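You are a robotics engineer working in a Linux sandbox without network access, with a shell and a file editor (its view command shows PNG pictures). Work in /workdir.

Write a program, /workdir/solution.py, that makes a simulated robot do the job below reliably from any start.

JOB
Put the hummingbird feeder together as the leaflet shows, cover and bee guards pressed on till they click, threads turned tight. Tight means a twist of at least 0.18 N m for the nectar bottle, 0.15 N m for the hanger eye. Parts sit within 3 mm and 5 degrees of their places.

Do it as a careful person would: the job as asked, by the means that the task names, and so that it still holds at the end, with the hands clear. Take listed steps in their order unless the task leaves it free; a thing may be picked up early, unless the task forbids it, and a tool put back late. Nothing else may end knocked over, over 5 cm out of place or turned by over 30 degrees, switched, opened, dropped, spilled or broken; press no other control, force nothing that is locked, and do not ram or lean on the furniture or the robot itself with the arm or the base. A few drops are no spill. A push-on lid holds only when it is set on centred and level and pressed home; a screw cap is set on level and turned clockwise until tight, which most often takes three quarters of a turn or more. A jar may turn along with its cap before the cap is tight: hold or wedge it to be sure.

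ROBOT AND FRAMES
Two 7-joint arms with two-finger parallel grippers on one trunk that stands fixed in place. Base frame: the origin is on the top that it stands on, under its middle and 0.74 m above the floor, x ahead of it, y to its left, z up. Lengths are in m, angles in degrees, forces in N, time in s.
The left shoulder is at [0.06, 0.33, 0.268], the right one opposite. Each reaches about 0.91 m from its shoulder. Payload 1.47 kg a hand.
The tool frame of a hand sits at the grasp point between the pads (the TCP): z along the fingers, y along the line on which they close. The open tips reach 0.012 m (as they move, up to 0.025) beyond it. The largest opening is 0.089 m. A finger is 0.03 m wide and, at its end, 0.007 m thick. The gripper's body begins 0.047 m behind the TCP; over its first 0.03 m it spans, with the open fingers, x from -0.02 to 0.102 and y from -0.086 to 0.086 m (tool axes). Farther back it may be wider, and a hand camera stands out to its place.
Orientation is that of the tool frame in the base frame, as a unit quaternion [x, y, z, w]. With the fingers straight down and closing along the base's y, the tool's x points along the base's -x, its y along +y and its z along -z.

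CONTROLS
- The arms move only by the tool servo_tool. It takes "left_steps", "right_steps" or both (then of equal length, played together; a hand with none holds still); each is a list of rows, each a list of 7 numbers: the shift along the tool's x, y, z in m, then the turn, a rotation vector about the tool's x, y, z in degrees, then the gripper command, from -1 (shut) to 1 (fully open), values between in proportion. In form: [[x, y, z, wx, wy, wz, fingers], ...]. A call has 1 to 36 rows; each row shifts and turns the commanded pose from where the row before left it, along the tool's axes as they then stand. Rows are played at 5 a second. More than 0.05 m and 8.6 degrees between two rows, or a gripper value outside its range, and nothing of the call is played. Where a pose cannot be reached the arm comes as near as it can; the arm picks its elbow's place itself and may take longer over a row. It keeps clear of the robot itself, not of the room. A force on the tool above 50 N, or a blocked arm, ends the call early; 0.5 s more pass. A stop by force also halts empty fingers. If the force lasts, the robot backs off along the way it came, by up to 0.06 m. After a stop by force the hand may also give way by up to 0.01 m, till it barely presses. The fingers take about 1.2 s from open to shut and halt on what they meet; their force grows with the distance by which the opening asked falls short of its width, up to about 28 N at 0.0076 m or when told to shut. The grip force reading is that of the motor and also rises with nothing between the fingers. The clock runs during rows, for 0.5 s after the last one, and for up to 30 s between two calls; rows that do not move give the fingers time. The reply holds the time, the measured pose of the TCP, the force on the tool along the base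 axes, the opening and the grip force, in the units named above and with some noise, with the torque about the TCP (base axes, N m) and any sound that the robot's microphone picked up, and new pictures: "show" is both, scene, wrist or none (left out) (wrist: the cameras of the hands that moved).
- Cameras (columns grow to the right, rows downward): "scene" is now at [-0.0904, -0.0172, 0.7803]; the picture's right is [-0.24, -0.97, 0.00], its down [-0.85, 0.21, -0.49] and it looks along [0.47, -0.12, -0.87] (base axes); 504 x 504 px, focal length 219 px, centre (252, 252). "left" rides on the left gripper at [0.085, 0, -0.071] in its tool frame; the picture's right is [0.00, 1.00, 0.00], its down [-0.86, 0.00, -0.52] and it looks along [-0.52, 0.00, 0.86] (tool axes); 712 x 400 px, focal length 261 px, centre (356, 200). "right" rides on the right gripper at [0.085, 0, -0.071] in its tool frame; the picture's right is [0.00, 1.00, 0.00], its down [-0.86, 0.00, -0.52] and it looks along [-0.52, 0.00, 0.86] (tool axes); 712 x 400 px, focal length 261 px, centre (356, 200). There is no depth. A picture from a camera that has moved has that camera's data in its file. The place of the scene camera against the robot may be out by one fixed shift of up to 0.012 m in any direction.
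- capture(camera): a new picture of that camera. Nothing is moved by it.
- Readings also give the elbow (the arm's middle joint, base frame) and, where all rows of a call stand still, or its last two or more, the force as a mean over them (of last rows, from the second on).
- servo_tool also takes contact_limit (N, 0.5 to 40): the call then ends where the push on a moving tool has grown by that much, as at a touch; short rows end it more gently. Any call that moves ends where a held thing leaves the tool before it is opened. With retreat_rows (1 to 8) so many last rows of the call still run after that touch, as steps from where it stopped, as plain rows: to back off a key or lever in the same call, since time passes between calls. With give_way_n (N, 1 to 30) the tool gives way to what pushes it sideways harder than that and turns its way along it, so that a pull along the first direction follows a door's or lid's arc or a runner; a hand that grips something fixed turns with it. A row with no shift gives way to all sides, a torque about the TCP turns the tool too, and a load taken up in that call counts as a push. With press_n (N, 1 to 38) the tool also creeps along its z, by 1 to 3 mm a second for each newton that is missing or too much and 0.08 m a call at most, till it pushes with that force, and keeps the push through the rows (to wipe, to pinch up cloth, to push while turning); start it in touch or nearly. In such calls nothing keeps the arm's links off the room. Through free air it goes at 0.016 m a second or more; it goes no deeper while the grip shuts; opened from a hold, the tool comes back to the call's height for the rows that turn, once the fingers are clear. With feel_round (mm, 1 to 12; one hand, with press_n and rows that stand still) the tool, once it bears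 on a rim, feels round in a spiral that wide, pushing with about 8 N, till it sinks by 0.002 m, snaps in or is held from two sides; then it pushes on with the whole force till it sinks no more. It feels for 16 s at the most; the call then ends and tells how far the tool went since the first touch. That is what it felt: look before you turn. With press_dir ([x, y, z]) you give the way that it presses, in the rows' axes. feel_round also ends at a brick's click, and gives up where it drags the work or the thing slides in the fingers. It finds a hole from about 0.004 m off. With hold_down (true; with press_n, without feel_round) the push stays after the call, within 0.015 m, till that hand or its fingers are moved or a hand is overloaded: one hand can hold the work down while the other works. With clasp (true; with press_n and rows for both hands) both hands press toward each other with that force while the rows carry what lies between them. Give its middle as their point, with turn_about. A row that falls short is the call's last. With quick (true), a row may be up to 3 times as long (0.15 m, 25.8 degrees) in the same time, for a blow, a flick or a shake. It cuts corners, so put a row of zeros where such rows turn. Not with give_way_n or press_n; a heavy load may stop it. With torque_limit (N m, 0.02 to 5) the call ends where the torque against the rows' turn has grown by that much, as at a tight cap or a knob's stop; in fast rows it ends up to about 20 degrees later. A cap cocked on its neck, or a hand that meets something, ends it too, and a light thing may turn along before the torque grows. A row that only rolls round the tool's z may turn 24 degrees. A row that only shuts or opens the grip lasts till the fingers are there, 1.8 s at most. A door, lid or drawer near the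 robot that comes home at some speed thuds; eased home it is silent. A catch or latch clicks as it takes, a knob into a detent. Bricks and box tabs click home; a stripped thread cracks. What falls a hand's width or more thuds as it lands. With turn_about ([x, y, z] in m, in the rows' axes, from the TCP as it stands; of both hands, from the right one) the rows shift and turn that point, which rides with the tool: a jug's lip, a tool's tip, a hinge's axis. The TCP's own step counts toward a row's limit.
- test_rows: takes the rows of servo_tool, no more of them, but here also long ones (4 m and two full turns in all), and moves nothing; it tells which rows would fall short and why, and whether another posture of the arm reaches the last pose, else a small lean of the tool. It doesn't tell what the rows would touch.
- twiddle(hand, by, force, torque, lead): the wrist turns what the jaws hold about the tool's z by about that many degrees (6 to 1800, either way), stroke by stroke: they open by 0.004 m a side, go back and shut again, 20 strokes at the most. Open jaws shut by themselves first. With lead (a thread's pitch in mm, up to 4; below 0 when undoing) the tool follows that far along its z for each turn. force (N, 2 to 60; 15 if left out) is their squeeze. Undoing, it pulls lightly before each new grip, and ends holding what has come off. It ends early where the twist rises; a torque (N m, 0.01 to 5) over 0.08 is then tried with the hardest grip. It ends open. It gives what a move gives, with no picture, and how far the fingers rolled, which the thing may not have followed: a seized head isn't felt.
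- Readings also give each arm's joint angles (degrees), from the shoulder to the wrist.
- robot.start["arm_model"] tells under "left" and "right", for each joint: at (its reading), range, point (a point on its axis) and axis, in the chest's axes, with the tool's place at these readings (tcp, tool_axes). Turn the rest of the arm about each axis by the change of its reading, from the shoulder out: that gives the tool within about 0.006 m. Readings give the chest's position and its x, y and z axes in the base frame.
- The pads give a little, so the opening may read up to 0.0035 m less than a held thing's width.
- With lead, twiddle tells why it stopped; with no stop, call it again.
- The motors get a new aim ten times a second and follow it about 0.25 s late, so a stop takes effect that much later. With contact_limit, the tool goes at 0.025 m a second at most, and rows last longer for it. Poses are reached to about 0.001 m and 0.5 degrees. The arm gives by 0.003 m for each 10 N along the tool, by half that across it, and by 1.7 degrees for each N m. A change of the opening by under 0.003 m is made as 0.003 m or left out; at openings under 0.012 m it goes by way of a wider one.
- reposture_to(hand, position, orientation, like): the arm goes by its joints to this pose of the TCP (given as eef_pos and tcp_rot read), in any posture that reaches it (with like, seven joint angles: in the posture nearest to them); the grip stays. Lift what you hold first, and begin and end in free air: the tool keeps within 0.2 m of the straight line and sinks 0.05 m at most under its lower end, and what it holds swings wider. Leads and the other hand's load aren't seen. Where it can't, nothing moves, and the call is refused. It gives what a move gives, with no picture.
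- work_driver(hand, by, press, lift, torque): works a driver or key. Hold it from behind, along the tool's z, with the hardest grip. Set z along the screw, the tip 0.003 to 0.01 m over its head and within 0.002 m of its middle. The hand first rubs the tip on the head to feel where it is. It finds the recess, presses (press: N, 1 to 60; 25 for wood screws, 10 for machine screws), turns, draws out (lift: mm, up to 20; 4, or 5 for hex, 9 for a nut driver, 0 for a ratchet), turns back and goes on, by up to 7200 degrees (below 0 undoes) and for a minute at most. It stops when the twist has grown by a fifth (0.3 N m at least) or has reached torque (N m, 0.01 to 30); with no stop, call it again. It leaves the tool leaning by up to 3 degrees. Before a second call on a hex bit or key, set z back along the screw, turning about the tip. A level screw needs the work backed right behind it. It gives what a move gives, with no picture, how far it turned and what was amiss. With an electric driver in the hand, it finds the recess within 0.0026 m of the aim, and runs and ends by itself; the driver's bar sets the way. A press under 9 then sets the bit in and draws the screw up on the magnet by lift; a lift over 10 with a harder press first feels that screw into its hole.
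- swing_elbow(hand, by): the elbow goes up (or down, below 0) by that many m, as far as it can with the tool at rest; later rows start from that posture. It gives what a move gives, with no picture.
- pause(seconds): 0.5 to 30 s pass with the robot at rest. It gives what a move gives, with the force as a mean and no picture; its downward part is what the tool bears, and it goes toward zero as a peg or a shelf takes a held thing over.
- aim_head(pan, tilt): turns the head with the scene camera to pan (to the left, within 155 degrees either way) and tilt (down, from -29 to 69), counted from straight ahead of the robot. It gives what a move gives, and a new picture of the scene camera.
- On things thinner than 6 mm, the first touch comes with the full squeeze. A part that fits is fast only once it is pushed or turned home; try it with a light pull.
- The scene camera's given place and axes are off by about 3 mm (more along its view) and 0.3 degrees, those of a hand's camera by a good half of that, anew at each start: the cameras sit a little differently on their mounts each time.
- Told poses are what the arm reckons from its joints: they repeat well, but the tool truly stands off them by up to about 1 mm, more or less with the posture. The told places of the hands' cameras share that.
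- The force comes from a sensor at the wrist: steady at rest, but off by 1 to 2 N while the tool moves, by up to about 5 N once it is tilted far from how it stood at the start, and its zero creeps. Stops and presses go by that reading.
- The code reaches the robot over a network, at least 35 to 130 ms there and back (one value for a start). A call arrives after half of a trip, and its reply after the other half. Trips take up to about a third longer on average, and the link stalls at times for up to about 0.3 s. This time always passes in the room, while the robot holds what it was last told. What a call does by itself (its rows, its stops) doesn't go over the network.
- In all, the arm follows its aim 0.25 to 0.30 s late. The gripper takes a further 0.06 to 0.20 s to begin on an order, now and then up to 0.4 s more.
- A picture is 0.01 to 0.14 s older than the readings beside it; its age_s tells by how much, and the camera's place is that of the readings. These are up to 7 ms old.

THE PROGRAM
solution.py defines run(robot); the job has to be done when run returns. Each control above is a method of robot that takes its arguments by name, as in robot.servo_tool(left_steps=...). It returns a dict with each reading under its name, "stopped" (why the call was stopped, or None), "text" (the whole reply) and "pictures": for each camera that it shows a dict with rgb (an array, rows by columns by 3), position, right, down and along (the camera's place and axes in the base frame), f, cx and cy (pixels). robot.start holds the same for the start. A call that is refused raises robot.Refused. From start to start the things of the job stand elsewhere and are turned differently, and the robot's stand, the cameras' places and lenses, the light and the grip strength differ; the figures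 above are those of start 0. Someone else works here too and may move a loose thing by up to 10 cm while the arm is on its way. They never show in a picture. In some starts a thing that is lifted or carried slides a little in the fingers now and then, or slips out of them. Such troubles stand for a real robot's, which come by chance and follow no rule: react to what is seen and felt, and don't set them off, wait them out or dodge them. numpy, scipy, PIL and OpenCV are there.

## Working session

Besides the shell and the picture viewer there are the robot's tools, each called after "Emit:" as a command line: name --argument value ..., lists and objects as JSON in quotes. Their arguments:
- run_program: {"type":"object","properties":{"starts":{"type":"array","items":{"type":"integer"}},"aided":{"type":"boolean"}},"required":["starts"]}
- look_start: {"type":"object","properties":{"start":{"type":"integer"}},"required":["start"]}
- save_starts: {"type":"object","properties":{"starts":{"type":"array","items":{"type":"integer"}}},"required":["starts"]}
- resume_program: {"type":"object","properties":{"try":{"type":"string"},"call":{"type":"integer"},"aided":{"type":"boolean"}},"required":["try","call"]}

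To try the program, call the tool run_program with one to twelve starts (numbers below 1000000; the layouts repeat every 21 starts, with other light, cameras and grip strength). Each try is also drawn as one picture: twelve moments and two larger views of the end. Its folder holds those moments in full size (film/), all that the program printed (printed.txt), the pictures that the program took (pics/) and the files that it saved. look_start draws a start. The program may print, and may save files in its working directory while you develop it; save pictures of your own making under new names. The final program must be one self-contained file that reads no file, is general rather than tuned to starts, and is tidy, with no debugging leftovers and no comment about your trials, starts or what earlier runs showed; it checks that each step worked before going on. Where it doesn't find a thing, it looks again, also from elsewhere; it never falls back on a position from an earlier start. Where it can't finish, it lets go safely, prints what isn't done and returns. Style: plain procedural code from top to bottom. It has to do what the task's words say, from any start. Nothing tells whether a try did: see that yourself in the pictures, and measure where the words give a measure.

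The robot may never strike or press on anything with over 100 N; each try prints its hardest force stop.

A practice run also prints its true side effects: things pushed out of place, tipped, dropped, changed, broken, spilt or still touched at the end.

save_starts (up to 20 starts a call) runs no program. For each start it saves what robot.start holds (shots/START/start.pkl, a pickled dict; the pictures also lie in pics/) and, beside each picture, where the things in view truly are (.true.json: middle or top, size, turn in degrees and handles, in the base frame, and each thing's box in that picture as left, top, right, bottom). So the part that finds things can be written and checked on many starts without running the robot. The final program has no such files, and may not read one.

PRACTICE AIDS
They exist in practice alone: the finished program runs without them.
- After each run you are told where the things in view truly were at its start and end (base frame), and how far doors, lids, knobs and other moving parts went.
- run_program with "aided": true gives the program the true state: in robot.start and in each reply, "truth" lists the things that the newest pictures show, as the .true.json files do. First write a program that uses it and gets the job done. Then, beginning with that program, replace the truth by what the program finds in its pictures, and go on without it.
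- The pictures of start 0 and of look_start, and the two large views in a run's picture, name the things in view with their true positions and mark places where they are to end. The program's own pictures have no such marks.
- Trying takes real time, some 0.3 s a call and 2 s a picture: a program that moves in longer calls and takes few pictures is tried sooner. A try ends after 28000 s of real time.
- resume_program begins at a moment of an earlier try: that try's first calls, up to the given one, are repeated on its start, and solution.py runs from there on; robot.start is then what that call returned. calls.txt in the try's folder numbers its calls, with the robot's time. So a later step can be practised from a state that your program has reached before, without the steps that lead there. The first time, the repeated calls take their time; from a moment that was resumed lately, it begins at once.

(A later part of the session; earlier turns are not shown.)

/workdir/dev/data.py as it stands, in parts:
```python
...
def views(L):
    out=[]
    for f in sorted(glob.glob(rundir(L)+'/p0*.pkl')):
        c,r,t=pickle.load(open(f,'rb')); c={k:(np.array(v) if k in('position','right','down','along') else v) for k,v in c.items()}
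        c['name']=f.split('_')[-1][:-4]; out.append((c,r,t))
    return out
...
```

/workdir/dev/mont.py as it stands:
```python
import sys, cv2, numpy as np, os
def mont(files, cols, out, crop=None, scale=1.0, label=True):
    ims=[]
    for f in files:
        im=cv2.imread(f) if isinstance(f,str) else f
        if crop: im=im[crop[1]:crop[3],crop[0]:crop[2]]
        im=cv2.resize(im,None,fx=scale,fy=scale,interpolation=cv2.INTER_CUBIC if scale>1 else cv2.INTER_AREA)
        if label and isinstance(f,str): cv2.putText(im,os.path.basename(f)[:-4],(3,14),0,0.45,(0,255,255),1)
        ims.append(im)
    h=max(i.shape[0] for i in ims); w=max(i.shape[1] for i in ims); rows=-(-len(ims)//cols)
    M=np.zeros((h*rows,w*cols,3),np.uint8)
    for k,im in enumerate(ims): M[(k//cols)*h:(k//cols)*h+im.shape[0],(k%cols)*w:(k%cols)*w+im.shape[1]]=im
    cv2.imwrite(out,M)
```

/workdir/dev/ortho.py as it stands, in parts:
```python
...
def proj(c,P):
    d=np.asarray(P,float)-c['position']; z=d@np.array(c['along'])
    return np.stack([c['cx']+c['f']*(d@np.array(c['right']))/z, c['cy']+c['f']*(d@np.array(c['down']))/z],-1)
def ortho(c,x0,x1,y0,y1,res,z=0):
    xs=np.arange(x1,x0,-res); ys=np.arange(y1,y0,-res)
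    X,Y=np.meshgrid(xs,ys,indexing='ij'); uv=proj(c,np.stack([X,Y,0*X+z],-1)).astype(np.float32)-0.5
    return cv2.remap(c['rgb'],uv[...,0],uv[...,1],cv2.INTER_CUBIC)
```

```bash
cd /workdir/dev; cat > t.py <<'EOF'
from data import *; from ortho import *; from mont import *
ims=[]
for L in (0,4,12,17):
    V=views(L)
    for i in (0,3,4):
        c=V[i][0]; rgb=cv2.GaussianBlur(c['rgb'].astype(np.float32),(0,0),1.2)
        o=ortho(c,0.0,0.3,-0.2,0.2,0.01).reshape(-1,3).astype(float); o=o[o.sum(1)>0]; w=np.median(o,0); 
        n=rgb/w
        ch=np.log((n[...,0]+0.02)/(n[...,2]+0.02)); br=np.log(n.mean(2)+0.02)
        a=cv2.applyColorMap(np.clip(128+ch*500,0,255).astype(np.uint8),cv2.COLORMAP_JET); b=cv2.applyColorMap(np.clip(128+br*160,0,255).astype(np.uint8),cv2.COLORMAP_JET)
        ims+= [a,b]; print(L,i,w)
mont(ims,6,'../tmp/m.png',scale=0.62)
EOF
python t.py
```

```text
0 0 [101.5  98.   95.5]
0 3 [102.  94.  89.]
0 4 [91. 91. 90.]
4 0 [112. 109. 106.]
4 3 [93. 95. 92.]
4 4 [102.  95.  93.]
12 0 [144. 134. 127.]
12 3 [139. 130. 123.]
12 4 [135.5 131.  123. ]
17 0 [115. 107. 100.]
17 3 [110.  97.  91.]
17 4 [115. 109. 101.]
```

View /workdir/tmp/m.png

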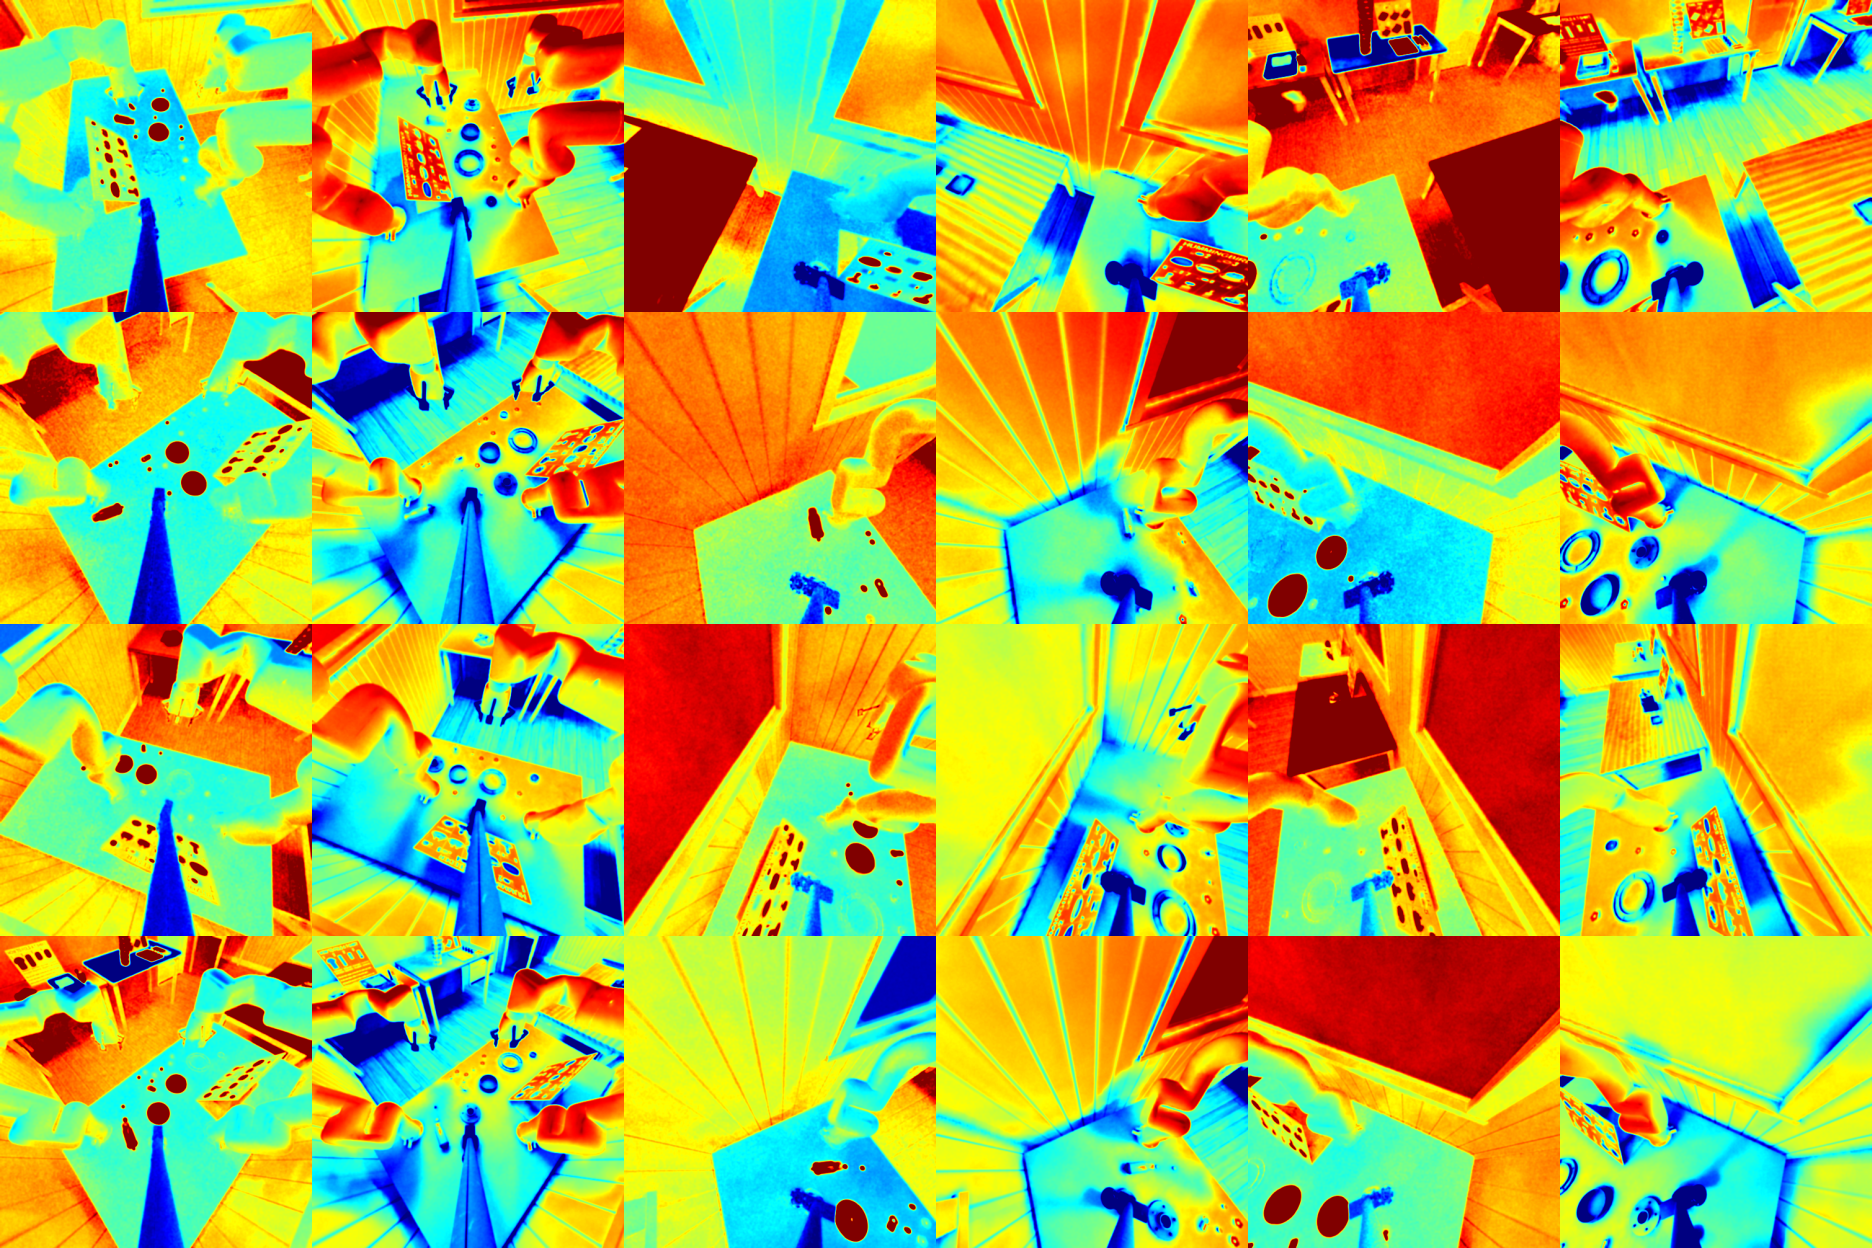

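```bash
cd /workdir/dev; cat > t.py <<'EOF'
from data import *; from ortho import *; from mont import *
ims=[]
for L,i in ((8,0),(0,0),(0,1),(19,0),(5,8),(10,0)):
    V=views(L); c=V[i][0]; t=[t for t in TRUTH[L] if t['kind']=='leaflet'][0]
    a=np.radians(t['yaw']); R=np.array([[np.cos(a),-np.sin(a),0],[np.sin(a),np.cos(a),0],[0,0,1]])
    B=np.array([[x*0.21,y*0.0965,z*0.1325] for x in(-1,1) for y in(-1,1) for z in(-1,1)])@R.T+t['p']
    uv=proj(c,B); sc=3; im=cv2.resize(c['rgb'][:,:,::-1],None,fx=sc,fy=sc,interpolation=cv2.INTER_CUBIC)
    for a in range(8):
        cv2.putText(im,format(a,'03b'),tuple((uv[a]*sc).astype(int)),0,0.4,(0,255,255))
        for b in (1,2,4):
            if not a&b: cv2.line(im,tuple((uv[a]*sc).astype(int)),tuple((uv[a|b]*sc).astype(int)),(0,0,255),1)
    m=(np.clip(uv.mean(0),100,[c['rgb'].shape[1]-100,c['rgb'].shape[0]-100])*sc).astype(int); ims.append(im[m[1]-300:m[1]+300,m[0]-300:m[0]+300])
mont(ims,3,'../tmp/m.png')
EOF
python t.py
```

```text
(no output)
```

View /workdir/tmp/m.png

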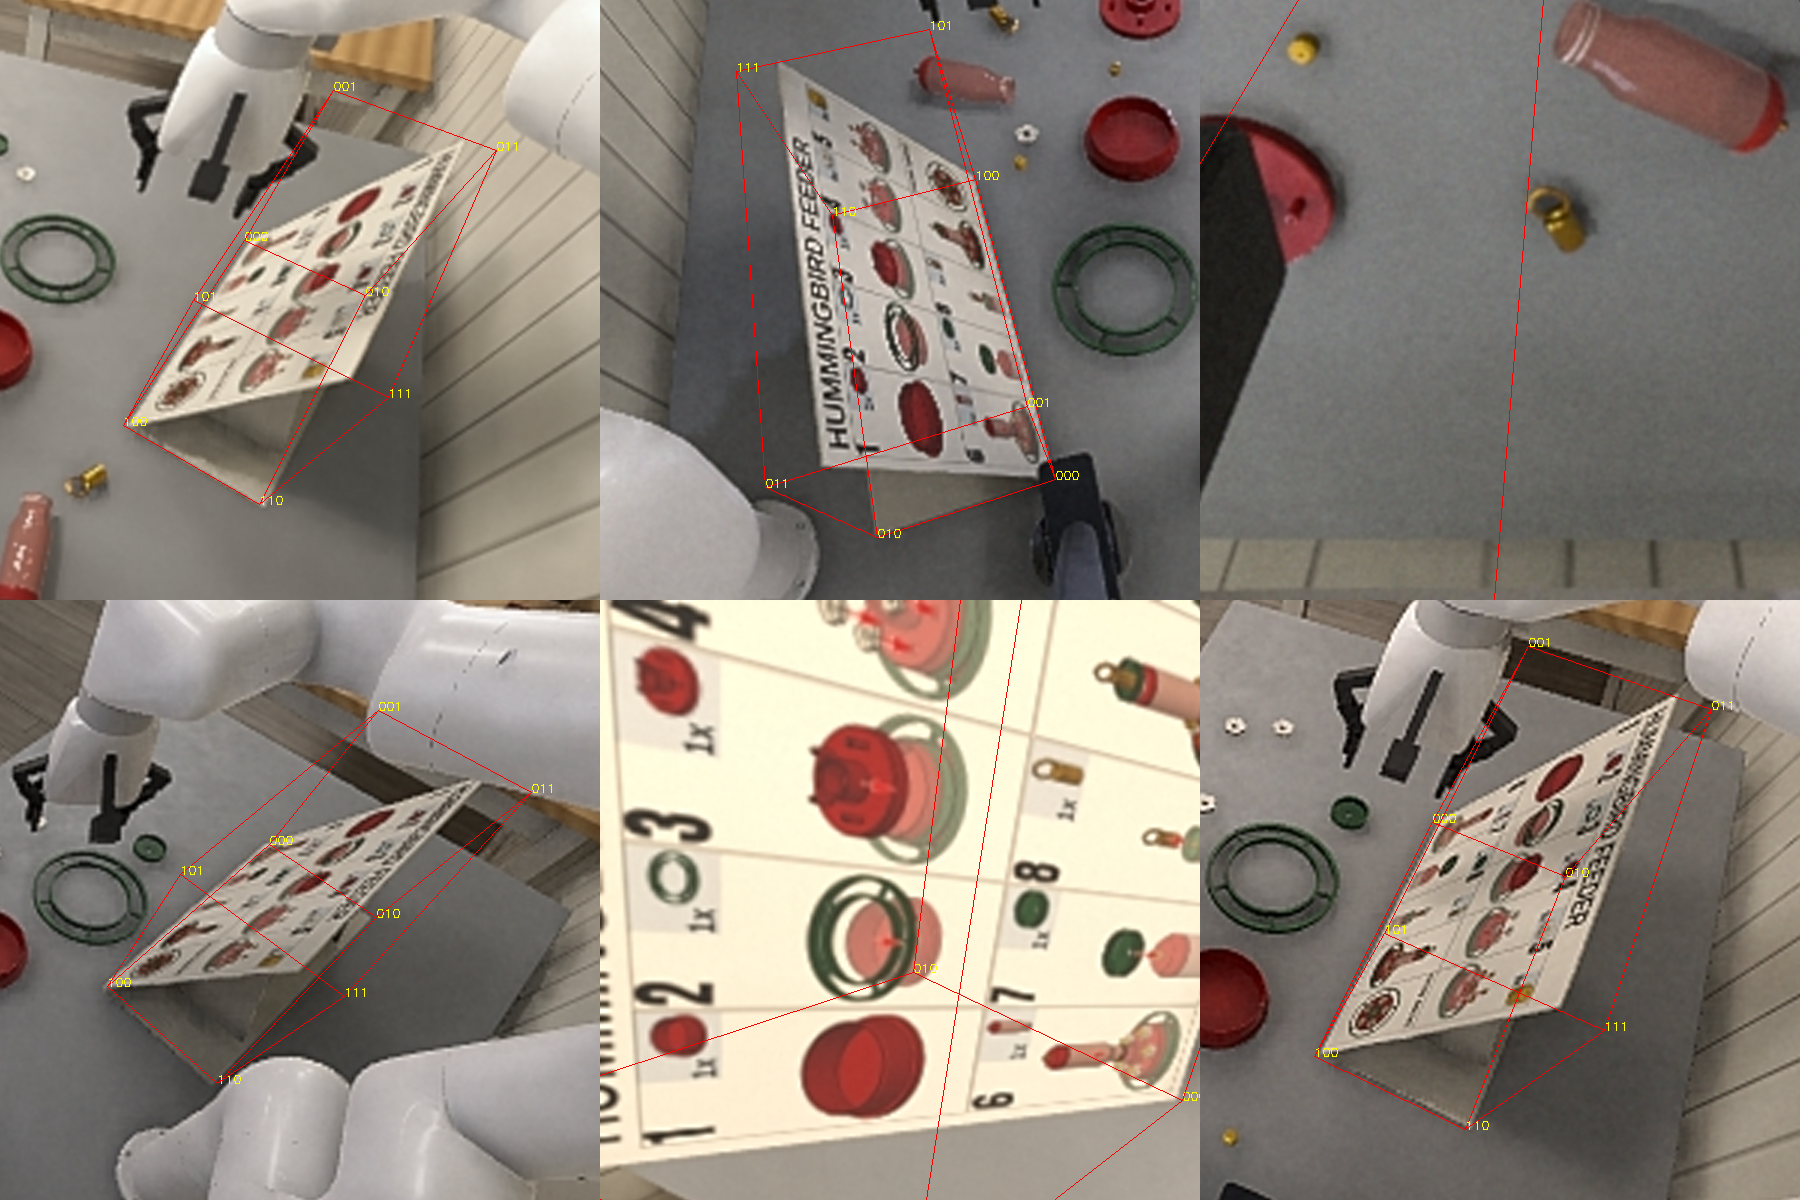

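```bash
cd /workdir; python -c "
import sys; sys.path.insert(0,'dev')
from mont import *; import glob
F=sorted(glob.glob('runs/005_start14/pics/*_left.png'))+sorted(glob.glob('runs/005_start14/pics/*_right.png')); print(len(F))
mont(F,6,'tmp/m.png',scale=0.45)
"
```

```text
30
```

View /workdir/tmp/m.png

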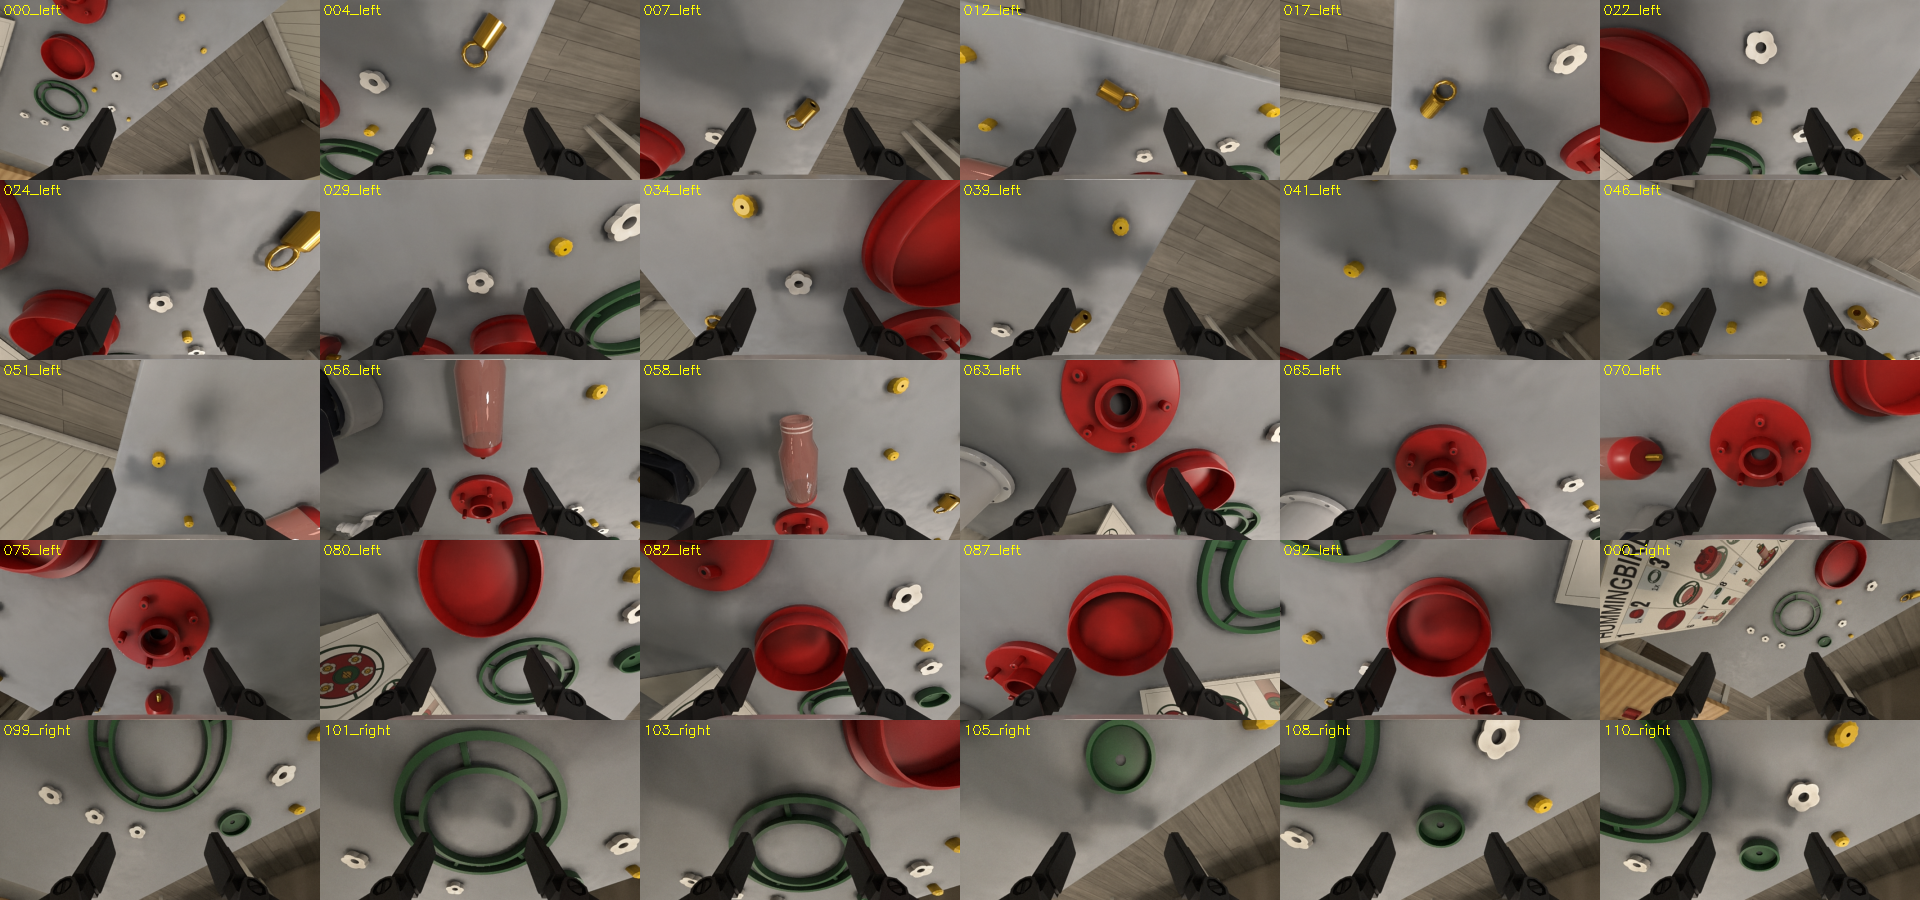

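```bash
cd /workdir; ls runs/007_start14/*.pkl runs/008_start14/*.pkl runs/006_start14/*.pkl | xargs -n1 basename | tr '\n' ' '; python -c "
import sys; sys.path.insert(0,'dev')
from mont import *; import glob, pickle
D='runs/005_start14/pics/'
def cr(f,x,y,h=50): return cv2.resize(cv2.imread(f)[y-h:y+h,x-h:x+h],(380,380),interpolation=cv2.INTER_CUBIC)
ims=[cr(D+'022_left.png',357,104),cr(D+'024_left.png',357,272),cr(D+'029_left.png',355,226),cr(D+'039_left.png',357,105,30),cr(D+'041_left.png',357,262,30),cr(D+'101_right.png',320,90,80),cr(D+'103_right.png',340,190,60),cr(D+'004_left.png',365,90,75),cr(D+'105_right.png',354,85,85),cr(D+'063_left.png',400,130,70)]
mont(ims,5,'tmp/m.png')
F=sorted(glob.glob('runs/008_start14/p0*.pkl'))
mont([pickle.load(open(f,'rb'))[0]['rgb'][:,:,::-1].copy() for f in F[:12]],4,'tmp/m2.png',scale=0.68)
"
```

```text
p001_cal.pkl p002_ports.pkl p003_ports.pkl p004_ports.pkl p005_ports.pkl p006_fl.pkl p007_fl.pkl p008_fl.pkl p009_fl.pkl p010_fl.pkl p011_gu.pkl p012_gu.pkl p013_gu.pkl p014_gu.pkl p015_gu.pkl p001_cal.pkl p002_ports.pkl p003_.pkl p004_fl.pkl p005_fl.pkl p006_fl.pkl p007_gu.pkl p008_gu.pkl p009_gu.pkl p010_gu.pkl p011_.pkl p012_fl.pkl p013_fl.pkl p014_fl.pkl p015_gu.pkl p016_gu.pkl p017_gu.pkl p018_gu.pkl ls: cannot access 'runs/006_start14/*.pkl': No such file or directory
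```

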